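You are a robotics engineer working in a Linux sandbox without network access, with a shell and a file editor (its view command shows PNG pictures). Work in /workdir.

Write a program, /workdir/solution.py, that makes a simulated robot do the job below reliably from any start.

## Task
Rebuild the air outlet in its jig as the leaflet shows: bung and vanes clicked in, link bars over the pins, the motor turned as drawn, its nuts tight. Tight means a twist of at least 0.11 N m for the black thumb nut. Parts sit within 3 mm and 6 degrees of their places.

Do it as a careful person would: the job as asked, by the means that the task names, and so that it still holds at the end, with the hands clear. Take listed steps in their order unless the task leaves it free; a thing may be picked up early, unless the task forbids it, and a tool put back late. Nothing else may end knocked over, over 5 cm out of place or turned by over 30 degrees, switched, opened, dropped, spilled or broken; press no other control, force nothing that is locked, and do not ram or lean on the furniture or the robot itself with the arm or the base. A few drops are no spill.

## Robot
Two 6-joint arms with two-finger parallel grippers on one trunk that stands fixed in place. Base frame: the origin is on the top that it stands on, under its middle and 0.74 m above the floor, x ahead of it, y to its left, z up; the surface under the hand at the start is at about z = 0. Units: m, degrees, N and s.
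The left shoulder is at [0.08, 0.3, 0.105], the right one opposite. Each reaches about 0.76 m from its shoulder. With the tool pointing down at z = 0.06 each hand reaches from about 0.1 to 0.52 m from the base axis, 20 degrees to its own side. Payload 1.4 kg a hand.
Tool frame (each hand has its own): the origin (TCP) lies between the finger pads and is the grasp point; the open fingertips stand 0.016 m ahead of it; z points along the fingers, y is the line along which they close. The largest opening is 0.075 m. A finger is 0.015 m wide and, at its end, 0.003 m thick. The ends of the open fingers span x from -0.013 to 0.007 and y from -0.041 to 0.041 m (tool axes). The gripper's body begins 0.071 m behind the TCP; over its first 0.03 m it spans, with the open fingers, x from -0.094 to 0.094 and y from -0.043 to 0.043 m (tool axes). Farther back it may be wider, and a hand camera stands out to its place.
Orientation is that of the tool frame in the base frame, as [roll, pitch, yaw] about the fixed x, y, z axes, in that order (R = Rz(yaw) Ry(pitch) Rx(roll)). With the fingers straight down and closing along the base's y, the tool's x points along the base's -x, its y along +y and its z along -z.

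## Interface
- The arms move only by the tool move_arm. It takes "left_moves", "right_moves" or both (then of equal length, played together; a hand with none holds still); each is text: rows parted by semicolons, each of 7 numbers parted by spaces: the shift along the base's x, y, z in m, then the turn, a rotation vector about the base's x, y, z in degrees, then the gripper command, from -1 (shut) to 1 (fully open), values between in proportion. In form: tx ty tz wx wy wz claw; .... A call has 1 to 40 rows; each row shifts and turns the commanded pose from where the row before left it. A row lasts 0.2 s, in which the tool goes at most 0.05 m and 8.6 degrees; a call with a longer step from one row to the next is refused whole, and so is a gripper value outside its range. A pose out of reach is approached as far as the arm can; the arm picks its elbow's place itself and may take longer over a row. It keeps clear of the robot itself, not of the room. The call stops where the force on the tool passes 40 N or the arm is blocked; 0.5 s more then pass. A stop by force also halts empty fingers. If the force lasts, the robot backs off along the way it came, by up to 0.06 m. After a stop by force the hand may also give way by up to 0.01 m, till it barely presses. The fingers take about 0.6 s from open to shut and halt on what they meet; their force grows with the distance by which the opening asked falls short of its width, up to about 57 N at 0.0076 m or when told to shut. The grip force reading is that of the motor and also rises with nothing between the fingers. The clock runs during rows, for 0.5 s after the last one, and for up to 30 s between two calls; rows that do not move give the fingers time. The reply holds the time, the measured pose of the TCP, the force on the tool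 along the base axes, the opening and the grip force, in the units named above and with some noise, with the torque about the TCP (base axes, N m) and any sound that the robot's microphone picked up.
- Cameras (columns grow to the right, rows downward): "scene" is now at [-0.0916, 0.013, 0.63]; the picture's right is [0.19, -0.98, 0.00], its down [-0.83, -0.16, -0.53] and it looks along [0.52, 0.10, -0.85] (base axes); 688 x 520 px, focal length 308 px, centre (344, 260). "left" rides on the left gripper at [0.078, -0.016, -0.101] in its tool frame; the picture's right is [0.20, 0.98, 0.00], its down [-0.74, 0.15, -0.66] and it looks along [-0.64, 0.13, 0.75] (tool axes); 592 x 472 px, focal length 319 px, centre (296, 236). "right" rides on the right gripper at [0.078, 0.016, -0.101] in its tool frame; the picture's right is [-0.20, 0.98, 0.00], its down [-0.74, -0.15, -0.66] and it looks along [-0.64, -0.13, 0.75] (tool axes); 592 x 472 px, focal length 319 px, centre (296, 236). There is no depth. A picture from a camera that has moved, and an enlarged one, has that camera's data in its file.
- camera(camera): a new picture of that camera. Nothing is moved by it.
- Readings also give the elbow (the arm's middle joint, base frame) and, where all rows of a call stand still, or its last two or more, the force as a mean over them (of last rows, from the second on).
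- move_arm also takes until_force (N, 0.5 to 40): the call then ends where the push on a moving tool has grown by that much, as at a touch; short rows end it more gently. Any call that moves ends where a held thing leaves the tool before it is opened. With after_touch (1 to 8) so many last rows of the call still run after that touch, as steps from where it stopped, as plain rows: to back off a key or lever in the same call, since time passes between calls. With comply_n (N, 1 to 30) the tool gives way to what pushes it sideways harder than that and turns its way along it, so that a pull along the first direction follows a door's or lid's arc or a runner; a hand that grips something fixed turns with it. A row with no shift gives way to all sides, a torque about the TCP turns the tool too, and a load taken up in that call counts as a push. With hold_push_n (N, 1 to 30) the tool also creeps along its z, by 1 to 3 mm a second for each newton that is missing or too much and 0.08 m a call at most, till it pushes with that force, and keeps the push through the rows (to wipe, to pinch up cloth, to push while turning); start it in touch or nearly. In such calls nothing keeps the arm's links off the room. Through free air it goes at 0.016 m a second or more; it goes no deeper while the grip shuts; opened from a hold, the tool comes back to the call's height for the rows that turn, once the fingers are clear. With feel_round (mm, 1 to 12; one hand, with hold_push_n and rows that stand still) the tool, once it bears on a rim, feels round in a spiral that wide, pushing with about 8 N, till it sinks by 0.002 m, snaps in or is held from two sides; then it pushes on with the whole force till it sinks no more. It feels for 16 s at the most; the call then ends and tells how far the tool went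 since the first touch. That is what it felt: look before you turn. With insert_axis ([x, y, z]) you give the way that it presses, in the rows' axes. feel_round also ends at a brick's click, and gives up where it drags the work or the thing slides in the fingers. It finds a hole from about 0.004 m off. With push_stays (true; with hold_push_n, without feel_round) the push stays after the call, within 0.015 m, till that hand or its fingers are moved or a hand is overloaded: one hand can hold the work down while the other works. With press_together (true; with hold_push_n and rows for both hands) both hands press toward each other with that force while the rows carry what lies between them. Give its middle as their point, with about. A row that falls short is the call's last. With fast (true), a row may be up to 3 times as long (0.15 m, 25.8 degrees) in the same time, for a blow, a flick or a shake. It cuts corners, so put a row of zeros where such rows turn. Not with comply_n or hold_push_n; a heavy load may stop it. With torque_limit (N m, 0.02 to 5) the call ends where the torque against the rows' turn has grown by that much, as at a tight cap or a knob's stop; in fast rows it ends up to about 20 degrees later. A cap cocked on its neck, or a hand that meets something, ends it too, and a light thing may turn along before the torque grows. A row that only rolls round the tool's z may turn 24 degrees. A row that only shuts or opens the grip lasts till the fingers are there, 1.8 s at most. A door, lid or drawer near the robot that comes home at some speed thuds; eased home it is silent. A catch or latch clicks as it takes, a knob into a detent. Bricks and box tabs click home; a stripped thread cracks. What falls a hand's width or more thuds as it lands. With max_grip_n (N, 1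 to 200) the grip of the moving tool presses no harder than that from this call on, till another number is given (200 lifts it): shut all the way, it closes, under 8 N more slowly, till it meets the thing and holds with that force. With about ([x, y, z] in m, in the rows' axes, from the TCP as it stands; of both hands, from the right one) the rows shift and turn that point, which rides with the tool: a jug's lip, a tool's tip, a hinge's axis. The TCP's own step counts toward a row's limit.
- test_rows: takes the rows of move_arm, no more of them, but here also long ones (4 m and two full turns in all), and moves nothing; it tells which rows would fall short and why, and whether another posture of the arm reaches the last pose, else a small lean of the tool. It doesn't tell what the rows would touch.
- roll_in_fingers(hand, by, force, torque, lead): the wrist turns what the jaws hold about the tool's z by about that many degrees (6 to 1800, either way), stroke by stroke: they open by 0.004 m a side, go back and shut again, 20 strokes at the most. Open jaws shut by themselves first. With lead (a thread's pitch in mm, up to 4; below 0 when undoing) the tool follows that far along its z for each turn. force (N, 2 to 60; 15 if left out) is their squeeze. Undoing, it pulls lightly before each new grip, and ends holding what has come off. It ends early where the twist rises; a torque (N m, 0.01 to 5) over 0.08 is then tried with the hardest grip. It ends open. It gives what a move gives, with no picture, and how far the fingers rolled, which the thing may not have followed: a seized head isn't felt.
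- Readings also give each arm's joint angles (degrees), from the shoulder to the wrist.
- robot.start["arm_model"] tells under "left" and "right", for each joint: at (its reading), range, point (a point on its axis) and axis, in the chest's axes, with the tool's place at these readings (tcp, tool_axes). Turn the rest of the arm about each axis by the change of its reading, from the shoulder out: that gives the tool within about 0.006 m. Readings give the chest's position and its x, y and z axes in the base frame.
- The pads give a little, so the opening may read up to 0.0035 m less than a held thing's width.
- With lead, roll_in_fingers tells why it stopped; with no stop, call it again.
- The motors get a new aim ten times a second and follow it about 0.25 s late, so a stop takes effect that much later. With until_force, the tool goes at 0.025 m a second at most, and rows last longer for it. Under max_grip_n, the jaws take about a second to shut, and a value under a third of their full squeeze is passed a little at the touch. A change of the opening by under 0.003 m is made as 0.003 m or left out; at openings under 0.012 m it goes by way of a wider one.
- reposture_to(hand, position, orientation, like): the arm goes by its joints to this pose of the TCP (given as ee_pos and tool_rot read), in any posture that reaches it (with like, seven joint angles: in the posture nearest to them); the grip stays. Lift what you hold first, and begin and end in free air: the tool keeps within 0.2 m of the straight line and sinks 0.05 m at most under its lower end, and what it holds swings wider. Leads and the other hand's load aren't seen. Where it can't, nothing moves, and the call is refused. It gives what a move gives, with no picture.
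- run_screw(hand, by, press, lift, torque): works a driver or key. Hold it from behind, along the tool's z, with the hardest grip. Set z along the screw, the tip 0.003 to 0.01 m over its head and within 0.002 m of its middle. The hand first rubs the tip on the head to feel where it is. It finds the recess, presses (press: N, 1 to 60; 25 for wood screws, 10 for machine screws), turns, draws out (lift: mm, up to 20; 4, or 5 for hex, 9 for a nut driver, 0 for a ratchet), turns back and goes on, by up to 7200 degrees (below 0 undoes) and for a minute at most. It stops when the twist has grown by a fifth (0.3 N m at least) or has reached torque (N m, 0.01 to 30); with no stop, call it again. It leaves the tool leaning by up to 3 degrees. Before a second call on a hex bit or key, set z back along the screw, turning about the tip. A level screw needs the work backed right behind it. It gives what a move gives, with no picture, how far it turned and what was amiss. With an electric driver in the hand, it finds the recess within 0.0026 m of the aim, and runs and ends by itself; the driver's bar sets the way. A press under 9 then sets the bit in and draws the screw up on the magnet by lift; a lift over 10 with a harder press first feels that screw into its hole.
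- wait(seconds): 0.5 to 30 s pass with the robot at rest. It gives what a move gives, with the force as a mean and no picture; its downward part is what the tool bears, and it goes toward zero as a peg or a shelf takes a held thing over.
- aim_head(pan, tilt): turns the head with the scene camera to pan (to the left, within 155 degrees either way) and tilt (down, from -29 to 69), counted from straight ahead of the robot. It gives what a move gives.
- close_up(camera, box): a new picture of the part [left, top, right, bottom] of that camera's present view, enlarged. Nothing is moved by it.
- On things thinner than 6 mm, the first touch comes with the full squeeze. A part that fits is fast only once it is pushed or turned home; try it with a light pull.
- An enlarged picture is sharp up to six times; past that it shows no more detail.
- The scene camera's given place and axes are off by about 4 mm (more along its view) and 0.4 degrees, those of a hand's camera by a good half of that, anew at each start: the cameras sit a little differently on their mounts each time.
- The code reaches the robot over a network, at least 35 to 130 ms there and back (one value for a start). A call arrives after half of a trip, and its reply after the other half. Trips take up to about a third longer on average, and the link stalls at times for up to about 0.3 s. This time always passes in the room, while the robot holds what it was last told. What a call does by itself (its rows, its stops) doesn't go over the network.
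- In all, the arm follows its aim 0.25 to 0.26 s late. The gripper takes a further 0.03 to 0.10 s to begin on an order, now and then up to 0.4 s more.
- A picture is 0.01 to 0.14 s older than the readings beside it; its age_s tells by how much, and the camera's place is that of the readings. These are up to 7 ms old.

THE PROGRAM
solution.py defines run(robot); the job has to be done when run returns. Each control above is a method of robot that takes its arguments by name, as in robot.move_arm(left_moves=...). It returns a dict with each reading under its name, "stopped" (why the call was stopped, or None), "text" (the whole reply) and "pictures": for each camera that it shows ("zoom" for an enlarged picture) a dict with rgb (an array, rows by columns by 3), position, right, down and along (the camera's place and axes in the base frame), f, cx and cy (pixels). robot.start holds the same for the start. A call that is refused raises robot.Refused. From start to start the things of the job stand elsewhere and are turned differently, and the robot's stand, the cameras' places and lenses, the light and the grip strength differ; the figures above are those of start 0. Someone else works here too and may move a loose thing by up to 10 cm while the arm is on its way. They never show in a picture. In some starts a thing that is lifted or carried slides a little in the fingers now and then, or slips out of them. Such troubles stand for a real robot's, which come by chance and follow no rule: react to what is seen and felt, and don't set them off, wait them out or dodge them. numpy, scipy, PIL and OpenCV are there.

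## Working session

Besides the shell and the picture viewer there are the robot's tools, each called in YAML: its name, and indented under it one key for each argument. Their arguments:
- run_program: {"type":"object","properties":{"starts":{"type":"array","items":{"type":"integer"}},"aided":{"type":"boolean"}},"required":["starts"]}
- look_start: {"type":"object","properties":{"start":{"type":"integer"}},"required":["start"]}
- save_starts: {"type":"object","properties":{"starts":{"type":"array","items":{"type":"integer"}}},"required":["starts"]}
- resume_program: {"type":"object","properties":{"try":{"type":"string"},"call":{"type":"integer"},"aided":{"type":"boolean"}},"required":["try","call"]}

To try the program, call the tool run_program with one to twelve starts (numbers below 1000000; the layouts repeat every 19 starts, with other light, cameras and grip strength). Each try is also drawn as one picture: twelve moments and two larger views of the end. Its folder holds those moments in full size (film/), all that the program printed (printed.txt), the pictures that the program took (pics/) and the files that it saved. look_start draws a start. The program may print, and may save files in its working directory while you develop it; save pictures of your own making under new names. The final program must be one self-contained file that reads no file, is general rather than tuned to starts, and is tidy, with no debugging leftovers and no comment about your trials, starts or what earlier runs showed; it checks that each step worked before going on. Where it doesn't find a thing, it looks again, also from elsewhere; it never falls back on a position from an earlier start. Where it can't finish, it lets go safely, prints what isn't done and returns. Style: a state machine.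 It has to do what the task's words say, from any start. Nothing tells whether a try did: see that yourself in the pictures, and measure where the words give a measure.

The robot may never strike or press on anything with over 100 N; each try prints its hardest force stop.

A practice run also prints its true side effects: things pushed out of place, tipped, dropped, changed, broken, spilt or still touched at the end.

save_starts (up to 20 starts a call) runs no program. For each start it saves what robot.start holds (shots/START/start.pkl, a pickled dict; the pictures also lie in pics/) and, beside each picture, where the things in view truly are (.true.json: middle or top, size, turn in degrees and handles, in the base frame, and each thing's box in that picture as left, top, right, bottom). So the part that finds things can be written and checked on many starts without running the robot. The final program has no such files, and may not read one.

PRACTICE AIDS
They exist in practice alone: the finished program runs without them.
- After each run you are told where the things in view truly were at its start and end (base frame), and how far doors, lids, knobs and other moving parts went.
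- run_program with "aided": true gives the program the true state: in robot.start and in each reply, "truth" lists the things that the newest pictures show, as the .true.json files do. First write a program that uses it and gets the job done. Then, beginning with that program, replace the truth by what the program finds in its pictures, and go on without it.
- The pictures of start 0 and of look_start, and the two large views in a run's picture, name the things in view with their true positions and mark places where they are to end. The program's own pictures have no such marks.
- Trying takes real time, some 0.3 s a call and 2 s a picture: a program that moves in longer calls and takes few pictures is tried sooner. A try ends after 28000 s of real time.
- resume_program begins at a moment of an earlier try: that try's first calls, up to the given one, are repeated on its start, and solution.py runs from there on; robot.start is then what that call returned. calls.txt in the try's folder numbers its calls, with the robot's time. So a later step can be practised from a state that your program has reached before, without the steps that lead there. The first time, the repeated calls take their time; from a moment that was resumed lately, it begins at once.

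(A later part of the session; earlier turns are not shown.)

```bash
cd /workdir; cat src/e_arm.py src/f_kinds.py
```

```text
# ----------------------------------------------------------------------------- arms

class Setback(Exception):
    """Something did not go as it should."""


class Stopped(Setback):
    """The robot ended a move early."""


class Chain:
    """Kinematics of one arm.  The methods take any number of postures at once."""

    USED = [0, 1, 3, 4, 5, 6]
    JOINTS = np.array([(0, 0, 0), (20, 0, 105), (20, 0, 369), (-40, 0, 614), (-40, 0, 688), (-40, 0, 688)]) * MM
    WRIST = np.array([-44, 0, -166.3]) * MM

    def __init__(self, start, side, foot=np.eye(4), tip=np.eye(4)):
        model = start["arm_model"][side]
        self.sign = 1 if side == "left" else -1
        self.range = np.radians(model["range"])[self.USED]
        self.foot = shift(*np.round(model["point"][0][:2], 3)) @ foot
        self.points = apply(self.foot, self.JOINTS)
        self.axes = np.array([-self.sign * EZ, EY, EY, EY, -self.sign * EX, EY]) @ self.foot[:3, :3].T
        self.upright = self.foot @ pose(self.JOINTS[5], rot(self.sign * EX * 90 * DEG)) @ pose(-self.WRIST) @ tip
        self.twists = np.zeros((6, 4, 4))
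        self.twists[:, :3, :3] = np.cross(np.eye(3), self.axes[:, None])
        self.twists[:, :3, 3] = np.cross(self.points, self.axes)

    def links(self, q):
        """How each link has moved from the upright posture."""
        angle = np.asarray(q)[..., None, None]
        t = np.eye(4) + np.sin(angle) * self.twists + (1 - np.cos(angle)) * (self.twists @ self.twists)
        for k in range(1, 6):
            t[..., k, :, :] = t[..., k - 1, :, :] @ t[..., k, :, :]
        return t

    def tool(self, q):
        return self.links(q)[..., 5, :, :] @ self.upright

    def joints(self, links):
        return np.einsum("...kij,kj->...ki", links[..., :3, :3], self.points) + links[..., :3, 3]

    def jacobian(self, q):
        links = self.links(q)
        tool = links[..., 5, :, :] @ self.upright
        axes = np.einsum("...kij,kj->...ki", links[..., :3, :3], self.axes)
        swing = np.cross(axes, tool[..., None, :3, 3] - self.joints(links))
        return tool, np.concatenate([swing, axes], -1).swapaxes(-1, -2)

    def balls(self, q, gap, load=np.zeros((0, 4))):
        """Middles and radii of the balls that cover the arm, its gripper and a load (balls in tool axes)."""
        links = self.links(q)
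        frames = [links[..., k, :, :] @ self.foot for k in range(5)] + [links[..., 5, :, :] @ self.upright]
        groups = [np.multiply(g, (MM, MM * self.sign, MM, MM)) for g in LINK_BALLS + [GRIPPER_BALLS]]
        groups += [FINGER_BALLS, load]
        middles = [g[:, :3] @ t[..., :3, :3].swapaxes(-1, -2) + t[..., None, :3, 3]
                   for g, t in zip(groups, frames + frames[-1:] * 2)]
        middles[6] += np.multiply.outer(gap, np.sign(FINGER_BALLS[:, 1:2]) / 2) * frames[5][..., None, :3, 1]
        return np.concatenate(middles, -2), np.concatenate(groups)[:, 3]

    def solve(self, goals):
        """Joint angles for tool poses, elbow up, and how far they keep from their limits."""
        moved = inv(self.foot) @ goals @ inv(self.upright) @ self.foot
        x, y, z = np.moveaxis(moved[..., :3, :3] @ self.JOINTS[5] + moved[..., :3, 3], -1, 0)
        bearing = np.arctan2(y, x)
        c, s = np.cos(bearing)[..., None], np.sin(bearing)[..., None]
        first, second, third = np.moveaxis(moved[..., :3, :3], -2, 0) * -self.sign
        first, second = c * first + s * second, c * second - s * first
        pitch = np.arctan2(first[..., 1], third[..., 1])
        sway = np.arccos(np.clip(-self.sign * second[..., 1], -1, 1))
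        roll = np.arctan2(second[..., 0], -second[..., 2])
        shoulder, elbow, knuckle, wrist = self.JOINTS[1:5] @ (1, 0, 1j)
        upper, fore = elbow - shoulder, knuckle - elbow
        reach = np.hypot(x, y) + 1j * z - (wrist - knuckle) * np.exp(-1j * pitch) - shoulder
        cosine = (abs(reach) ** 2 - abs(upper) ** 2 - abs(fore) ** 2) / abs(2 * upper * fore)
        bend = np.angle(fore / upper) + np.arccos(np.clip(cosine, -1, 1))
        lean = np.angle((upper + fore * np.exp(-1j * bend)) / reach)
        q = np.stack([-self.sign * bearing, lean, bend, wrap(pitch - lean - bend), sway, roll], -1)
        room = np.minimum(q - self.range[:, 0], self.range[:, 1] - q).min(-1)
        return q, np.minimum(room, 2 * (0.96 - cosine))


class Calibration:
    """How an arm differs from its readings, learnt from its camera's views of the frame.

    The unknowns, six each: the place of its foot, that of its tip, the joints' offsets,
    their sag, which grows with the tool's lever, and a rest that fades as the arm moves on.
    """

    PLAY = np.array([0.19, 0.07, 0.07, 0.07, 0.16, 0.08]) * DEG
    REST = 0.12 * DEG

    def __init__(self, start, side):
        self.start, self.side = start, side
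        self.chain = Chain(start, side)
        self.foot = self.chain.foot
        self.x = np.zeros(30)
        self.doubt = block_diag(spread(11, 11, 7, 0.7, 0.7, 0.9), spread(0.5, 0.5, 0.5, 0.2, 0.2, 0.2),
                                *(np.eye(6) * v ** 2 for v in (2 * DEG, 1.5 * DEG, self.REST)))
        self.slack = np.zeros(6)

    def error(self, q, slack):
        offsets, sag, rest = self.x[12:].reshape(3, 6)
        return offsets + sag * self.chain.jacobian(q)[1][..., 2, :] + rest - self.PLAY * slack

    def moved(self, by):
        self.slack = np.clip(self.slack + by / self.PLAY, -1, 1)
        kept = np.exp(-np.abs(by).max() / (30 * DEG))
        self.x[24:] *= kept
        self.doubt[24:] *= kept
        self.doubt[:, 24:] *= kept
        self.doubt[24:, 24:] += np.eye(6) * (1 - kept ** 2) * self.REST ** 2

    def expect(self, q, mount, thing):
        """A thing's pose in the camera's axes, and how it changes with the unknowns."""
        def motion(origin):
            return adjoint(inv(thing) @ origin)

        tool, jacobian = self.chain.jacobian(q + self.error(q, self.slack))
        joints = motion(pose(tool[:3, 3])) @ jacobian
        return inv(tool @ mount) @ thing, -np.hstack([motion(self.foot), motion(tool), joints,
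                                                      joints * jacobian[2], joints])

    def observe(self, q, mount, frame, fit):
        noise = fit.covariance + spread(0.05, 0.05, 0.05, 0.02, 0.02, 0.02)
        before = self.x
        for _ in range(3):
            seen, slope = self.expect(q, mount, frame)
            gain = self.doubt @ slope.T @ np.linalg.inv(slope @ self.doubt @ slope.T + noise)
            self.x = before + gain @ (as_six(inv(seen) @ fit.pose) + slope @ (self.x - before))
            self.chain = Chain(self.start, self.side, offset(self.x[:6]), offset(self.x[6:12]))
        self.doubt = self.doubt - gain @ slope @ self.doubt
        self.doubt = (self.doubt + self.doubt.T) / 2


class Arm:
    """One arm: what it reads, what it was last told, and how its joints trail that.

    A joint comes to rest a dead band short of its aim, so each aim is set that much
    ahead of the angle wanted.  The band and a bias are learnt from every free move.
    Tool poses given to or by an arm are true ones, as far as the calibration knows.
    """

    BAND = np.array([0.5, 1.1, 1.0, 1.5, 1.15, 0.95]) * DEG
    STIFFNESS = np.array([80, 80, 80, 10, 10, 10])

    def __init__(self, robot, side):
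        self.robot, self.side = robot, side
        self.motors, self.calibration = Chain(robot.start, side), Calibration(robot.start, side)
        self.q, self.claw = np.radians(robot.start[side + "_joint angles"])[Chain.USED], 1.0
        self.lag = np.c_[np.zeros(6), self.BAND]
        self.lag_doubt = np.eye(2) * (self.BAND[:, None, None] * 0.4) ** 2
        self.clicked = False
        self.take(robot.start)
        self.aim = self.motors.tool(self.q)

    def take(self, reply):
        """Takes the readings; the finer ones of the tool's place sharpen the angles."""
        q = np.radians(reply[self.side + "_joint angles"])[Chain.USED]
        tool, jacobian = self.motors.jacobian(q)
        swing, miss = jacobian[:3], reply[self.side + "_ee_pos"] - tool[:3, 3]
        self.set_angles(q + swing.T @ np.linalg.solve(swing @ swing.T + 0.02 * np.eye(3), miss))
        self.gap = reply[self.side + "_finger_gap"]
        self.torque = np.array(reply[self.side + "_wrist_torque"])
        self.clicked |= any(word in str(reply.get("heard")) for word in ("snap", "click"))
        self.reply = reply

    def set_angles(self, q):
        self.calibration.moved(q - self.q)
        self.q = q

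    @property
    def chain(self):
        return self.calibration.chain

    def true_angles(self):
        return self.q + self.calibration.error(self.q, self.calibration.slack)

    def tool(self):
        return self.chain.tool(self.true_angles())

    def balls(self):
        return self.chain.balls(self.true_angles(), self.gap)

    def postures(self, tools):
        path, room = self.chain.solve(np.array(tools))
        if room.min() < 0:
            raise Setback("the %s arm does not reach there" % self.side)
        return path

    def steer(self, goal, step=6 * MM, **options):
        """Moves the tool along a straight line."""
        first = self.tool()
        move, twist = goal[:3, 3] - first[:3, 3], rotvec(goal @ inv(first))
        n = int(max(np.linalg.norm(move) / step, np.linalg.norm(twist) * 0.2 / step)) + 1
        self.follow(self.postures([pose(first[:3, 3] + s * move, rot(s * twist) @ first[:3, :3])
                                   for s in np.arange(1, n + 1) / n]), **options)

    def approach(self, goal, run_up, distance, angle, tries=3):
        """Steers to a pose.  Joints stick in small moves, so a miss is mended with a new run-up."""
        for k in range(tries):
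            if close_to(self.tool(), goal, distance, angle):
                break
            if np.linalg.norm(goal[:3, 3] - self.tool()[:3, 3]) < 0.6 * np.linalg.norm(run_up) or k:
                self.steer(pose(-run_up) @ goal)
            self.steer(goal)

    def travel(self, way):
        """Goes from posture to posture, slowing down at each."""
        path = []
        for a, b in zip(way, way[1:]):
            tips = self.chain.tool(np.linspace(a, b, 6))[:, :3, 3]
            length = np.linalg.norm(np.diff(tips, axis=0), axis=1).sum()
            s = np.linspace(0, 1, int(max(length / 0.022, np.abs(b - a).max() / (5 * DEG))) + 3)[1:, None]
            path += list(a + (b - a) * (s - 0.11 * np.sin(2 * np.pi * s)))
        self.follow(np.array(path), rest=3)

    def send(self, aims, **options):
        """Moves the aim through some poses."""
        rows = []
        for aim in aims:
            move, twist = aim[:3, 3] - self.aim[:3, 3], rotvec(aim @ inv(self.aim)) / DEG
            n = int(max(np.linalg.norm(move) / 0.048, np.linalg.norm(twist) / 8.3)) + 1
            row = np.r_[move / n, twist / n, self.claw].round(5)
            rows += [" ".join("%.5f" % v for v in row)] * n
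            self.aim = pose(self.aim[:3, 3] + n * row[:3], rot(n * row[3:6] * DEG) @ self.aim[:3, :3])
        for k in range(0, len(rows), 40):
            self.take(self.robot.move_arm(**{self.side + "_moves": ";".join(rows[k:k + 40])}, **options))
            stopped = self.reply["stopped"]
            if stopped:
                self.lose_aim("the measured one" in stopped)
                raise Stopped(stopped)

    def lose_aim(self, at_tool):
        """After a stop the aim is where the tool is, or else it is set there."""
        self.aim = self.motors.tool(self.q)
        if not at_tool:
            self.take(self.robot.reposture_to(
                hand=self.side, position=self.aim[:3, 3].tolist(), like=self.reply[self.side + "_joint angles"],
                orientation=Rotation.from_matrix(self.aim[:3, :3]).as_euler("xyz", degrees=True).tolist()))
        self.lag[:, 0] = 0
        self.lag_doubt[:, 0, 0] += (1.5 * self.BAND) ** 2

    def give(self, q, force, point):
        """How far the aims have to lead the joints for a force (N) at a point."""
        tool, jacobian = self.chain.jacobian(q)
        return jacobian.T @ np.r_[force, np.cross(point - tool[:3, 3], force)] / self.STIFFNESS

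    def follow(self, path, rest=2, free=True, give=0, **options):
        """Goes through true postures, with all joints starting and arriving together."""
        begin = self.true_angles()
        steps = np.diff(np.vstack([begin, path]), axis=0)
        ways = np.clip(steps * min(len(steps), 4) / (0.12 * DEG), -1, 1) ** 3
        slack = self.calibration.slack + (ways - self.calibration.slack) * np.abs(ways)
        angles = path - self.calibration.error(self.q + path - begin, slack)
        leads = self.lag[:, 0] + self.lag[:, 1] * ways + give
        aims = np.vstack([self.q + leads[0], angles + leads] + [angles[-1] + leads[-1]] * rest)
        aims = np.clip(aims, *(self.chain.range + (0.01, -0.01)).T)
        before = self.q
        self.send(self.motors.tool(aims), **options)
        if free:
            last_leg = np.abs(np.sum(steps * (np.cumprod((steps * steps[-1] > 0)[::-1], 0)[::-1]), 0))
            self.learn(aims[-1], ways[-1], np.minimum(last_leg, np.abs(self.q - before) + last_leg / 2),
                       np.abs(steps).sum(0))

    def press(self, goal, force, point=None):
        """Leans on something: aims as far past a tool pose as gives a force (N) at a point."""
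        wanted = self.postures(goal)
        give = self.give(wanted, force, goal[:3, 3] if point is None else point)
        ways = np.linalg.lstsq(self.chain.jacobian(wanted)[1], np.r_[unit(force), 0, 0, 0], rcond=0.01)[0] * 2 * MM
        lead = self.lag[:, 0] + self.lag[:, 1] * np.clip(ways / (0.12 * DEG), -1, 1) ** 3
        aim = self.motors.tool(self.q + wanted - self.true_angles() + give + lead)
        self.send([self.aim @ offset(as_six(inv(self.aim) @ aim) * s) for s in (1 / 3, 2 / 3, 1, 1)])

    def learn(self, aim, ways, last_leg, travel):
        for j in range(6):
            doubt, h = self.lag_doubt[j], np.array([1.0, ways[j]])
            doubt += np.diag([0.02, 0.015]) * self.BAND[j] ** 2 * min(travel[j] / (5 * DEG) + 0.15, 1.5)
            if abs(ways[j]) == 1 and last_leg[j] > 0.15 * DEG:
                noise = (0.1 * self.BAND[j]) ** 2 * (1 + (0.5 * DEG / last_leg[j]) ** 2)
                miss = aim[j] - self.q[j] - h @ self.lag[j]
                gain = doubt @ h / max(h @ doubt @ h + noise, (miss / 3) ** 2)
                self.lag[j] += gain * miss
                doubt -= np.outer(gain, h @ doubt)
        self.lag[:, 1] = np.clip(self.lag[:, 1], 0.3 * self.BAND, 2.2 * self.BAND)

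    def grip(self, gap, **options):
        self.claw = float(np.clip(2 * gap / OPEN - 1, -1, 1))
        self.send([self.aim] * 2, **options)


class Eye:
    """A camera.  On a hand, its true place follows from the calibration and from its fingers."""

    def __init__(self, robot, name, arm=None):
        self.robot, self.name, self.arm = robot, name, arm
        self.whole = Picture(robot.start["pictures"][name])
        self.cast = self.whole.cast()
        if arm:
            self.mount = self.told_mount = inv(arm.motors.tool(arm.q)) @ self.whole.pose
            self.whole.mask(fingers(0.04).at(inv(self.mount)), 5 * MM)

    def pose(self):
        return self.arm.tool() @ self.mount if self.arm else self.whole.pose

    def look(self, points=None, most=4.0):
        """A new picture, enlarged so far that it just holds the points (base axes)."""
        size = self.whole.size
        if points is not None:
            pixels = np.clip(self.whole.project(apply(inv(self.pose()), points)), 0, size)
            low, high = pixels.min(0), pixels.max(0)
            half = size / 2 * max(np.max((high - low) / size), 1 / most)
            middle = np.clip((low + high) / 2, half, size - half)
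        if points is None or half[0] > 0.45 * size[0]:
            picture = Picture(self.robot.camera(camera=self.name)["pictures"][self.name])
        else:
            frame = [int(v) for v in np.r_[middle - half, middle + half]]
            picture = Picture(self.robot.close_up(camera=self.name, box=frame)["pictures"]["zoom"])
        picture.tints -= np.float32(self.cast)
        if self.arm:
            self.arm.set_angles(self.arm.motors.solve(picture.pose @ inv(self.told_mount))[0])
            picture.pose = self.pose()
            picture.hide(fingers(self.arm.gap).at(inv(self.mount)))
        return picture

    def find_mount(self):
        """Finds where the camera sits from its view of the open fingers."""
        shape, told = fingers(self.arm.gap), inv(self.told_mount)
        picture = self.look(apply(self.arm.tool(), np.array([(0, -52, 22), (0, 52, 22), (0, 0, -20)]) * MM))
        picture.cover = Shape()
        doubt = spread(2.5, 2.5, 2.5, 0.25, 0.25, 0.25)
        fits = [fit_shape(shape, [picture], told @ shift(*start), doubt, reach=(20, 12, 8, 4, 3), prior=told)
                for start in 3 * MM * np.vstack([(0, 0, 0), np.eye(3), -np.eye(3)])]
        fit = max(fits, key=lambda f: f.support)
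        if fit.support > 0.6:
            self.mount = inv(fit.pose)
        return fit.support > 0.6

    def find_frame(self, picture, model, frame, obstacles):
        """Fits the frame in a picture just taken and, if it fits, learns from that."""
        calibration = self.arm.calibration
        guess, slope = calibration.expect(self.arm.q, self.mount, frame)
        doubt = slope @ calibration.doubt @ slope.T
        wide = 4 * doubt + spread(2, 2, 2, 1, 1, 1)
        fit = fit_shape(model.shape, [picture], guess, wide, obstacles, (10, 6, 4, 3))
        if fit.support < 0.8 or np.trace(doubt[:3, :3]) > (5 * MM) ** 2:
            other = locate(model, picture, guess, doubt + spread(2, 2, 2, 0.7, 0.7, 0.7), obstacles, 2500)
            other = fit_shape(model.shape, [picture], other.pose, wide, obstacles, (4, 3))
            fit = max(fit, other, key=lambda f: f.support)
        self.last = fit
        if fit.support < 0.65 or fit.count < 40:
            return False
        calibration.observe(self.arm.q, self.mount, frame, fit)
        picture.pose = self.pose()
        return True


# ----------------------------------------------------- kinds of things, ways to hold them

def hand(point, yaw=0.0, tilt=0.0):
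    """A tool pose that points down, but for a tilt ahead about the line along which it closes."""
    return pose(point, rot(EZ * yaw) @ rot(-EY * tilt) @ np.diag([-1.0, 1.0, -1.0]))


class Grasp:
    """The pads meet at a point of the part, some depth ahead of the TCP (mm, degrees)."""

    def __init__(self, point, depth, yaw, tilt, width, cost, roll=0, flat=True):
        self.width, self.cost, self.flat = width * MM, cost, flat
        self.pads = pose(np.multiply(point, MM)) @ turn(EX, roll * DEG) @ hand((0, 0, 0), yaw * DEG, tilt * DEG)
        self.pose = self.pads @ shift(z=-depth * MM)
        self.opening = np.clip(self.width + 18 * MM, 34 * MM, OPEN)

    def spares(self, shape):
        """Whether the shut fingers keep off a shape of the part."""
        balls = finger_balls(self.width)
        return shape.distance(apply(self.pose, balls[:, :3]), balls[:, 3]).min() > 1 * MM


class Kind:
    """What is known beforehand of a kind of thing.

    downs: the ways in which it can lie, the usual one first.  turns: how many turns about
    its z look alike.  entry: how far over its seat it first meets the work.  push: the most
    that it is pushed home with (N).  plain: the share of its outline that a good view shows.
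    """

    def __init__(self, name, model, count, downs=(-EZ,), turns=1, grasps=(), entry=0.0, push=0, clicks=False,
                 plain=0.76):
        self.name, self.model, self.count, self.push, self.clicks, self.plain = name, model, count, push, clicks, plain
        self.grasps, self.entry, self.round = list(grasps), entry * MM, turns > 2
        self.symmetries = flat_pose(0, 0, 0, np.arange(turns) * 2 * np.pi / turns)
        corners = model.shape.triangles.reshape(-1, 3)
        self.corners = corners[ConvexHull(corners).vertices]
        self.dots = np.r_[dots(model.shape, 50)[0], self.corners[::len(self.corners) // 16 + 1]]
        self.middle, self.size = (corners.min(0) + corners.max(0)) / 2, np.ptp(corners, axis=0).max()
        self.rests = []
        for down in unit(downs):
            axis = EY if abs(down[2]) > 0.99 else unit(np.cross(down, -EZ))
            rest = turn(axis, np.arccos(-down[2]))
            self.rests.append(shift(*-apply(rest, self.middle)[:2], -apply(rest, self.corners)[:, 2].min()) @ rest)

    def squared(self, placed):
        """The pose of a round thing spun till its y is level."""
        return placed @ turn(EZ, np.arctan2(placed[2, 1], placed[2, 0])) if self.round else placed

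    def sits(self, placed, seat, distance, angle):
        """Whether a pose is near a seat, in any of the turns that look alike."""
        if self.round:
            placed = placed @ turn(EZ, -yaw_of(inv(seat) @ placed))
        return any(close_to(placed @ alike, seat, distance, angle) for alike in self.symmetries)

    def laid(self, placed):
        """The pose turned into one of the ways to lie, if it is nearly in one."""
        for rest in self.rests:
            up = self.squared(placed)[:3, :3] @ rest[2, :3]
            if up[2] > np.cos(6 * DEG):
                middle = apply(placed, self.middle)
                return pose(middle, rot(np.cross(up, EZ))) @ pose(-middle) @ placed
        return placed

    def doubt(self, placed, *values):
        """Covariance in own axes of errors of the middle along and about the base's axes (mm, degrees)."""
        change = adjoint(pose(self.middle))
        return change @ spread(*values, of=placed) @ change.T

    def around(self, placed, margin):
        """Points that enclose the thing with a margin."""
        ways = np.r_[np.eye(3), -np.eye(3)]
        return (apply(placed, self.corners)[:, None] + margin * ways).reshape(-1, 3)


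def loaded_rack(holders):
    vanes = [("black|grey", 2, dots(join(BLADE.at(t) for t in holders), 60))] if holders else []
    return Model(RACK.shape + join(VANE_BODY.at(t) for t in holders), *RACK.patches, *vanes)


TILTS = list(range(-180, 180, 15))
FRAMES = Kind("frame", FRAME, 1)
LEAFLETS = Kind("leaflet", LEAFLET, 1)
RACKS = Kind("vane board", loaded_rack(HOLDERS), 2)
RAIL_BOARDS = Kind("link board", RAILS, 1, turns=2)
TRAYS = Kind("motor board", TRAY, 1)
BUNGS = Kind("bung", BUNG, 1, (-EZ, (-4, 0, 1), (-2, 0, -1), EZ), 24,
             [Grasp((0, 0, 21), 11, 0, t, 16, abs(t - 7.5) / 30, flat=False) for t in TILTS], 10.6, 33, True)
VANES = Kind("vane", VANE, 8, ((0, 14, 1), (0, -14, 1)), 1,
             [Grasp((-4, 0, 39), 7, yaw, t, 3.2, abs(t - 12) / 25 + yaw / 180)
              for yaw in (0, 180) for t in range(-20, 51, 5)], 10.4, 29, True)
BARS = Kind("link bar", BAR, 2, (-EZ,), 2,
            [Grasp((0, y, 5.5 + abs(t) / 25), 12, -90, t, 12, abs(t - 5) / 30 + abs(y - 3) / 25)
             for y in (3, -35, 41) for t in range(-25, 46, 10)], 14, 13, plain=0.92)
MOTORS = Kind("motor", MOTOR, 1, (-EZ, EZ), 1,
              filter(lambda grasp: grasp.spares(PLUG),
                     [Grasp((0, 0, 19.5), 11, yaw, t, 35, abs(t) / 30, flat=False)
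                      for yaw in range(0, 360, 12) for t in range(-24, 41, 8)]), 14.2, 9, plain=0.6)
NUTS = Kind("nut", NUT, 2, (-EX, EZ, -EZ), 24,
            [Grasp((0, 0, 18.5), 11, 0, t, 18, 0, flat=False) for t in TILTS + [-48, -51, -54, -67, 132, 129, 126, 113]]
            + [Grasp((0, 0, 11.5), 11, 0, 0, 23, 2, roll) for roll in (90, -90)], 9.3, 5)
BOARD_KINDS = (RACKS, RAIL_BOARDS, TRAYS)
KINDS = (FRAMES, LEAFLETS, *BOARD_KINDS, BARS, MOTORS, BUNGS, NUTS, VANES)

# The leaflet's steps, in their order: what goes where in the frame's axes.
# A nut is put on where its thread begins, and wound down from there.
THREAD = 3.5
LEAFLET_STEPS = (
    [("drain bung", BUNGS, shift(*np.r_[DRAIN, DECK - 10.6] * MM))]
    + [("vane %d" % (k + 1), VANES, shift(0, y * MM, DECK * MM)) for k, y in enumerate(SLOTS)]
    + [("link bar %d" % (k + 1), BARS, shift(PIN * MM, np.mean(SLOTS[4 * k:4 * k + 4]) * MM, (DECK + 40) * MM))
       for k in (0, 1)]
    + [("motor", MOTORS, shift(*np.r_[WELL, DECK - 11] * MM))]
    + [("nut %d" % (k + 1), NUTS, shift(x * MM, WELL[1] * MM, (DECK + EAR - 11 + THREAD) * MM))
       for k, x in enumerate(STUDS)])
```

```bash
cd /workdir; cat src/g_world.py src/h_plan.py src/i_scout.py
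```

```text
# ------------------------------------------------------------------------ the world

class Thing:
    """Something on the table; its pose is None while it isn't known.

    A vane that still stands on its board knows that board and its holder there.
    What has strayed may lie in any way.
    """

    def __init__(self, kind, board=None, holder=None):
        self.kind, self.board, self.holder = kind, board, holder
        self.pose = None
        self.fitted = self.fast = self.strayed = False

    @property
    def middle(self):
        return apply(self.pose, self.kind.middle)

    def shape(self):
        return (RACK if self.kind is RACKS else self.kind.model).shape.at(self.pose)


class World:
    """The things of the job, and a map of the table in cells."""

    CELL = 0.02
    XS, YS = np.arange(0.02, 0.85, CELL), np.arange(-0.96, 0.97, CELL)
    CELLS = np.stack([*np.meshgrid(XS, YS, indexing="ij"), np.zeros((len(XS), len(YS)))], -1)
    LEVELS = np.array([0, 5, 8, 17, DECK]) * MM

    def __init__(self):
        self.things = [Thing(kind) for kind in KINDS if kind is not VANES for _ in range(kind.count)]
        self.things += [Thing(VANES, board, holder) for board in self.lost(RACKS) for holder in HOLDERS]
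        self.table, self.bare = np.zeros((2,) + self.CELLS.shape[:2], bool)
        self.interest = np.ones(self.table.shape)

    def known(self, *kinds):
        return [thing for thing in self.things if thing.kind in (kinds or KINDS) and thing.pose is not None]

    def lost(self, *kinds):
        return [thing for thing in self.things if thing.kind in (kinds or KINDS) and thing.pose is None
                and not thing.board]

    @property
    def frame(self):
        return self.things[0].pose

    def clicked_in(self):
        return [thing for thing in self.things if thing.fast]

    def model(self, thing):
        """What a thing looks like: the frame with what is fast in it, a board with the vanes still on it."""
        if thing.kind is FRAMES and self.clicked_in():
            parts = join(part.shape() for part in self.clicked_in()).at(inv(thing.pose))
            return Model(FRAME.shape + parts, *FRAME.patches)
        if thing.kind is RACKS:
            return loaded_rack([vane.holder for vane in self.things if vane.board is thing])
        return thing.kind.model

    def shapes(self, without=(), near=None, within=0.2):
        """The known things as obstacles; given a point, only those round it."""
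        return join(thing.shape().mute() for thing in self.known() if thing not in without and (
            near is None or np.linalg.norm(thing.middle - near) < within + thing.kind.size / 2))

    def move(self, thing, placed):
        """Gives a thing its pose, or None, and with a board the vanes on it."""
        thing.pose = placed
        for vane in self.things:
            if vane.board is thing:
                vane.pose = None if placed is None else placed @ vane.holder

    def admit(self, thing, placed):
        """Puts a thing where it was seen, unless another stands there.  Parts within a board were misjudged."""
        kind = thing.kind
        shape, middle = kind.model.shape.at(placed), apply(placed, kind.middle)
        if any(np.linalg.norm(other.middle - middle) < min(0.025 + 0.1 * kind.size, 0.035)
               for other in self.known(kind)):
            return False
        rivals = [other for other in self.known() if not other.board
                  and min(shape.distance(apply(other.pose, other.kind.dots)).min(),
                          other.shape().distance(apply(placed, kind.dots)).min()) < -3 * MM]
        if kind.grasps and rivals:
            return False
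        for other in rivals:
            if not other.fitted and other.kind is not FRAMES:
                self.move(other, None)
        self.move(thing, placed)
        return True

    def forget(self, thing, round_):
        """Notes that a thing is not where it was, and must be somewhere round a point."""
        self.move(thing, None)
        thing.strayed = True
        self.interest = 0.02 + np.exp(-0.5 * np.sum((self.CELLS - round_)[..., :2] ** 2, 2) / 0.1 ** 2)

    def settle(self, kind, placed, eye):
        """Moves a pose along the line of sight till it rests on what is under it."""
        placed = kind.laid(kind.squared(placed))
        way = apply(placed, kind.middle) - eye
        low = apply(placed, kind.corners)[:, 2].min()
        ground = join(thing.shape() for thing in self.known(FRAMES, *BOARD_KINDS))
        for height in sorted(self.LEVELS, key=lambda z: abs(z - low)) if kind.grasps else [0]:
            moved = pose(way * (height - low) / way[2]) @ placed
            gap = ground.distance(apply(moved, kind.dots)).min()
            if not kind.grasps or (gap > -2 * MM and (height == 0 or gap < 2 * MM)):
                return moved
        return placed

    def walls(self):
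        """How far the table is known to reach: ahead, to the right and to the left."""
        xs, ys = (values[self.table.sum(axis) >= 5] for axis, values in ((1, self.XS), (0, self.YS)))
        return xs.max(initial=0.66), ys.min(initial=-0.46), ys.max(initial=0.46)

    def inside(self, points, margin=0.08):
        """Which points lie on the table, or so little beyond what is known of it."""
        far, right, left = self.walls()
        x, y = points[..., 0], points[..., 1]
        return (x > 0.01) & (x < far + margin) & (y > right - margin) & (y < left + margin)

    def note_table(self, picture):
        """Notes which cells a picture shows, and which of them as bare table."""
        seen = apply(inv(picture.pose), self.CELLS)
        pixels = picture.project(seen)
        shown = picture.shows(pixels, 3) & (picture.sample(pixels, picture.covered)[..., 0] == 0)
        shown &= np.linalg.norm(seen, axis=2) < picture.f / 250
        table = shown & (picture.sample(pixels, picture.colour("table", 1))[..., 0] > 0.7)
        self.table |= table
        self.bare = np.where(shown, table, self.bare)
        self.interest *= 1 - 0.9 * shown * sharpness(seen, picture.f)

    def free_spots(self, without):
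        """Middles of bare patches of the table, with the room round each."""
        points = self.CELLS + (0, 0, 0.004)
        gone = without.shape().distance(points) < 0.015
        room = np.minimum(ndimage.distance_transform_edt(np.pad(self.bare | gone, 1))[1:-1, 1:-1] * self.CELL,
                          self.shapes([without]).distance(points, most=0.12))
        return self.CELLS[room > 0.055], room[room > 0.055]


def sharpness(seen, f):
    """How well a camera makes out small things at some points in its axes, from 0 to 1."""
    return np.minimum(1, (f / 850 / np.linalg.norm(seen, axis=-1)) ** 3)


# ------------------------------------------------------------------------- planning

class Space:
    """The room that one arm has among the things, the walls and the rest of the robot."""

    MARGIN, FLOOR = 0.018, 0.06
    NO_LOAD = np.zeros((0, 4))
    SIGHT = unit((-78, 0, 101))

    def __init__(self, world, arm, other, posture, without=(), caution=1.0):
        self.arm, self.chain, self.caution = arm, arm.chain, caution
        far, right, left = world.walls()
        middles, radii = other.chain.balls(posture, other.gap)
        balls = np.r_[np.c_[middles, radii][radii > 0.012], [(*other.chain.tool(posture)[:3, 3], 0.05)],
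                      MAST_BALLS + (0, 0, 0, 0.008 + 0.022 * caution)]
        self.solids = join([world.shapes(without), solid((far + 0.02, -2, 0), (2, 2, 2)),
                            solid((-2, -2, 0), (2, right, 2)), solid((-2, left, 0), (2, 2, 2))]
                           + [BASE_PLATE.at(a.chain.foot) for a in (arm, other)]
                           + [solid(ball[:3] - ball[3], ball[:3] + ball[3], ball[3]) for ball in balls])

    def clearance(self, q, gap, load=NO_LOAD, floor=0.0):
        """How far postures keep from everything; the farther from the fingertips, the more is allowed for."""
        middles, radii = self.chain.balls(q, gap, load)
        trunk, moving = sum(map(len, LINK_BALLS[:2])), sum(map(len, LINK_BALLS))
        own = np.linalg.norm(middles[..., moving:, None, :] - middles[..., None, :trunk, :], axis=-1)
        own = (own - radii[moving:, None] - radii[:trunk]).min((-1, -2))
        middles, radii = middles[..., 3:, :], radii[3:] + self.caution * np.minimum(0.35 * radii[3:], 6 * MM) - 0.5 * MM
        return np.min([self.solids.distance(middles, radii).min(-1), (middles[..., 2] - radii).min(-1) - floor, own], 0)

    def rate(self, tools, openings, widths, rise):
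        """The cost of working at tool poses, to be left backward when empty and upward when loaded."""
        stages = np.array([tools, tools @ shift(z=-0.03), shift(z=rise) @ tools, standoff(tools)])
        q, room = self.chain.solve(stages)
        room = room.min(0)
        ok = room > 3 * DEG
        cost = np.full(ok.shape, np.inf)
        openings, widths = (np.broadcast_to(x, ok.shape)[ok] for x in (openings, widths))
        clear = np.full(ok.sum(), 0.03)
        for stage, gap in ((0, openings), (0, widths), (1, openings), (2, widths)):
            left = clear > 0
            clear[left] = np.minimum(clear[left], self.clearance(q[stage][ok][left], gap[left]))
        reach = np.linalg.norm(tools[ok][:, :2, 3] - self.chain.points[0, :2], axis=1)
        slant = np.arccos(-tools[ok][:, 2, :3] @ self.SIGHT)
        excess = np.array([1 - clear / (4 * MM), 1 - room[ok] / (15 * DEG), 7 * (reach - 0.35), slant / (15 * DEG) - 4])
        cost[ok] = np.where(clear > 0, np.maximum(0, excess).sum(0), np.inf)
        return cost

    def viewpoints(self):
        """Postures, clear of everything, from which to look round."""
        x, y, _ = self.chain.points[0]
        q, room = self.chain.solve(np.array([
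            hand((x + reach * np.cos(bearing), y + reach * np.sin(bearing), height), bearing + yaw * DEG, tilt * DEG)
            for bearing in np.arange(-90, 91, 15) * DEG for reach in (0.16, 0.24, 0.32, 0.42)
            for height, tilt in ((0.125, -5), (0.15, 8), (0.21, 24)) for yaw in (-80, -40, 0, 40, 80)]))
        q = q[room > 5 * DEG]
        return q[self.clearance(q, OPEN, floor=self.FLOOR) > self.MARGIN + 0.005]

    def raised(self, q):
        """Postures over a given one, the higher ones tipped up as far as need be."""
        tool, jacobian = self.chain.jacobian(q)
        goals = [[pose(tool[:3, 3] + (0, 0, up), rot(-tip * DEG * jacobian[3:, 1]) @ tool[:3, :3])
                  for tip in (0, 8, 16, 25, 35, 50)] for up in (0.025, 0.05, 0.08, 0.11, 0.15)]
        found, room = self.chain.solve(np.array(goals))
        return [row[ok][0] for row, ok in zip(found, room > 4 * DEG) if ok.any()]

    def route(self, goal, gap, load):
        """Postures through which the arm gets to a goal, well clear of everything, or None."""
        floor = self.FLOOR
        ends = np.array([self.arm.true_angles(), goal])
        tips = self.chain.tool(ends)[:, :3, 3]
        random = np.random.default_rng(0)
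        draws = ends[0] + random.choice([0, 0.5, 1], (150, 1)) * (ends[1] - ends[0])
        draws += random.normal((0, -12, 0, -5, 0, 0), (12, 12, 15, 12, 8, 15), draws.shape) * DEG
        draws = np.clip(draws, *(self.chain.range + (0.1, -0.1)).T)
        draws = draws[(draws[:, 2] > 35 * DEG) & (self.clearance(draws, gap, load, floor) > self.MARGIN)]
        nodes = np.array([*ends, *self.raised(ends[0]), *self.raised(ends[1]), *draws[:50]])
        lengths = np.linalg.norm((nodes[:, None] - nodes) * (1, 1.2, 1, 0.6, 0.5, 0.3), axis=2) + 0.05

        def free(a, b, share):
            qs = np.linspace(a, b, int(np.abs(b - a).max() / (2 * DEG)) + 3)
            away = np.linalg.norm(self.chain.tool(qs)[:, None, :3, 3] - tips, axis=2)
            for height, start, slope in ((floor, above, 0.6), (-1, beside, 0.3)):
                need = np.minimum(self.MARGIN, (start - 2 * MM + slope * away).min(1))
                if np.any(self.clearance(qs, gap, load, height) < np.where(need > 0, share * need, need)):
                    return False
            return True

        above, beside = self.clearance(ends, gap, load, floor), self.clearance(ends, gap, load, -1)
        for share in (1, 0.3):
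            graph, known = lengths.copy(), set()
            for _ in range(250):
                before = dijkstra(graph, indices=1, return_predecessors=True)[1]
                if before[0] < 0:
                    break
                way = [0]
                while way[-1] != 1:
                    way.append(before[way[-1]])
                for a, b in zip(way, way[1:]):
                    if (a, b) not in known and not free(nodes[a], nodes[b], share):
                        graph[a, b] = graph[b, a] = 0
                        break
                    known.add((a, b))
                else:
                    return nodes[way]
        return None


def standoff(tools):
    """From where a part is first looked at before it is taken."""
    return shift(z=0.022) @ tools @ shift(z=-0.025)


class Move:
    """One carry: which arm takes a part how, and where it puts it."""

    def __init__(self, arm, grasp, taken, put, final, cost):
        self.arm, self.grasp, self.taken, self.put, self.final, self.cost = arm, grasp, taken, put, final, cost


def plan_move(world, spaces, thing, seat, hold=None):
    """The first carry of the cheapest way to bring a part to its seat, or None.

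    Where no grasp suits both places, the part is set down on the way, once or more.
    A part in the hand goes on as it is held; with no seat it is only set down.
    """
    kind = thing.kind
    ways = [(space, grasp) for space in spaces for grasp in kind.grasps]
    poses, openings, widths, own = (np.array([getattr(g, k) for g in kind.grasps])
                                    for k in ("pose", "opening", "width", "cost"))

    def rate(places, rise):
        """For each place and way: the cost, and the turn of the part that gives it."""
        tools = places[:, None, None] @ kind.symmetries[:, None] @ poses
        costs = [space.rate(tools, openings, widths, rise) + own / 2 for space in spaces]
        if hold:
            space = next(space for space in spaces if space.arm is hold.arm)
            costs.append(space.rate(places[:, None, None] @ kind.symmetries[:, None] @ inv(hold.pose),
                                    hold.grasp.opening, hold.grasp.width, rise))
        costs = np.concatenate(costs, 2)
        return costs.min(1), costs.argmin(1)

    (start,), (start_turn,) = rate(thing.pose[None], 0.02)
    if hold:
        ways.append((None, hold.grasp))
        start = np.r_[np.full(len(ways) - 1, np.inf), 0]
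    places = (thing.pose if seat is None else seat)[None]
    costs, turns = rate(places, kind.entry + 0.012)
    ahead = np.array([np.inf if seat is None else 0])
    if np.isfinite(start).any() and (start + costs[0]).min() + ahead[0] > 3.5:
        spots, spot_costs = relay_places(world, thing)
        for batch in spots:
            more = rate(batch, 0.02)
            places, costs, turns = np.r_[places, batch], np.r_[costs, more[0]], np.r_[turns, more[1]]
        spot_costs = np.r_[0, spot_costs] + 2.5
        ahead = np.r_[ahead, spot_costs[1:] + (50 if hold else np.inf)]
        for _ in range(3):
            holding = (costs + ahead[:, None]).min(0)
            holding[len(spaces) * len(poses):] = np.inf
            ahead[1:] = np.minimum(ahead, spot_costs + (costs + holding).min(1))[1:]
    total = start + costs + ahead[:, None]
    place, way = np.unravel_index(total.argmin(), total.shape)
    if not np.isfinite(total.min()):
        return None
    space, grasp = ways[way]
    return Move(space.arm if space else hold.arm, grasp, kind.symmetries[start_turn[way]],
                places[place] @ kind.symmetries[turns[place, way]], place == 0, total.min())


def relay_places(world, thing):
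    """Poses in which a part may be set down on bare table, spot by spot, and their costs."""
    kind = thing.kind
    points, room = world.free_spots(thing)
    merit = np.minimum(room, 0.1) - 0.15 * np.abs(np.hypot(points[:, 0] - 0.06, abs(points[:, 1]) - 0.3) - 0.28)
    merit -= 0.1 * np.abs(points[:, 1])
    others = world.shapes([thing])
    batches, costs = [], []
    while len(points) and len(batches) < 8:
        best = merit.argmax()
        yaws = np.arange(0, 360, 30) * DEG
        found = [(flat_pose(*points[best], yaw) @ rest, 0.7 * k - 10 * merit[best] + 1)
                 for k, rest in enumerate(kind.rests)
                 for yaw in (yaws[:-(-12 // len(kind.symmetries))] if abs(rest[2, 2]) > 0.99 else yaws)]
        found = [(t, cost) for t, cost in found if others.distance(apply(t, kind.dots)).min() > 0.02]
        if found:
            batches.append(np.array([t for t, _ in found]))
            costs += [cost for _, cost in found]
        keep = np.linalg.norm(points - points[best], axis=1) > 0.09
        points, merit = points[keep], merit[keep]
    return batches, np.array(costs)



# -------------------------------------------------------------------- finding things

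class Scout:
    """Finds things in the cameras' pictures and keeps the world up to date."""

    def __init__(self, world, arms):
        self.world, self.arms = world, arms

    def hide_robot(self, picture):
        for middles, radii in [arm.balls() for arm in self.arms] + [(MAST_BALLS[:, :3], MAST_BALLS[:, 3])]:
            picture.hide_balls(middles, radii)
        return picture

    def obstacles(self, picture, thing, placed):
        """What may hide a thing, in the camera's axes."""
        company = [other for other in self.world.things if thing in (other, other.board)]
        shape = self.world.shapes(company, apply(placed, thing.kind.middle))
        if thing.kind is RAIL_BOARDS:
            shape += join(BAR_BODY.mute().at(placed @ seat) for seat in RAIL_SEATS)
        return shape.at(inv(picture.pose))

    def take_bearings(self, eye, picture, without=()):
        """Corrects an arm's calibration by the frame, if its picture shows that."""
        world = self.world
        if world.frame is None:
            return False
        obstacles = world.shapes([world.things[0], *world.clicked_in(), *without], world.frame[:3, 3], 0.3)
        return eye.find_frame(picture, world.model(world.things[0]), world.frame, obstacles.at(inv(picture.pose)))

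    def fit(self, picture, thing, guesses, doubts, expected):
        """The best pose of a thing near one of some guesses, or None.  Less is asked of what was expected there."""
        share = 0.1 if expected else 0.4 if thing.kind.size > 0.3 else 0.7
        kind, model, to_camera = thing.kind, self.world.model(thing), inv(picture.pose)
        best, placed = None, None
        for guess in guesses:
            obstacles = self.obstacles(picture, thing, guess)
            fit = locate(model, picture, to_camera @ guess, kind.doubt(guess, *doubts), obstacles)
            fit.share = picture.sees(apply(fit.pose, kind.dots), obstacles).mean()
            fit.merit -= fit.share < share
            if best is None or fit.merit > best.merit:
                best, placed = fit, picture.pose @ fit.pose
                if kind.round:
                    placed = placed @ turn(EZ, -as_six(inv(guess) @ placed)[5])
        support = best.support + 0.2 * expected
        trusted = best.share >= share and best.count >= 20 and support > kind.plain and support + best.colour > 1.05
        return placed if trusted else None

    def check(self, eye, thing, margin, *doubts, flip=False):
        """Looks whether a thing is near where it is thought to be, and notes just where."""
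        whole = thing.board or thing
        picture = eye.look((whole if flip else thing).kind.around((whole if flip else thing).pose, margin))
        if thing.fitted:
            self.take_bearings(eye, picture)
        guesses = [whole.pose]
        if flip and len(whole.kind.symmetries) == 1:
            guesses.append(pose(whole.middle) @ turn(EZ, np.pi) @ pose(-whole.middle) @ whole.pose)
        placed = self.fit(picture, whole, guesses, doubts, True)
        if placed is not None:
            self.world.move(whole, placed if thing.fitted or thing.board else thing.kind.laid(placed))
        return placed is not None

    def survey(self, eye):
        """Takes a picture and looks all over it for what is missing.  Tells whether it shows the frame."""
        world, picture = self.world, eye.look()
        framed = eye.arm and self.take_bearings(eye, picture)
        world.note_table(self.hide_robot(picture))
        in_view = picture.covered
        for kind in KINDS:
            for thing in world.lost(kind):
                grounds = (*BOARD_KINDS, FRAMES) if thing.strayed else BOARD_KINDS
                others = [other.shape() for other in world.known() if not (kind.grasps and other.kind in grounds)]
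                others += [JIG_RIM.at(other.pose) for other in world.known(FRAMES)]
                picture.covered = in_view.copy()
                picture.mask(join(others).at(inv(picture.pose)), 4 * MM)
                if not self.spot(eye, picture, thing):
                    break
        return framed

    def spot(self, eye, picture, thing):
        """Scans a picture for a thing's colours, and takes a closer look at the likeliest places."""
        world, kind, origin = self.world, thing.kind, picture.pose[:3, 3]
        rests = kind.rests if thing.strayed else kind.rests[:1]
        found = [hit for rest in rests for hit in scan(world.model(thing), picture, rest, world.inside)]
        found = [guess for score, guess in sorted(found, key=lambda hit: -hit[0])[:12] if score > 0.45]
        for _ in range(3):
            if not found:
                break
            middle = apply(found[0], kind.middle)
            same = [np.linalg.norm(apply(guess, kind.middle) - middle) < 0.4 * kind.size for guess in found]
            guesses = [world.settle(kind, guess, origin) for guess, near in zip(found, same) if near][:4]
            found = [guess for guess, near in zip(found, same) if not near]
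            close = picture if kind.size > 0.3 else self.hide_robot(eye.look(kind.around(guesses[0], 0.03), 5))
            width, swivel = 3 + 40 * kind.size, 3 + 0.3 / kind.size
            for tilt in (1, 12) if kind.grasps else (1,):
                placed = self.fit(close, thing, guesses, (width, width, 4, tilt, tilt, swivel), False)
                if placed is not None and world.admit(thing, world.settle(kind, placed, origin)):
                    return True
        return False
```

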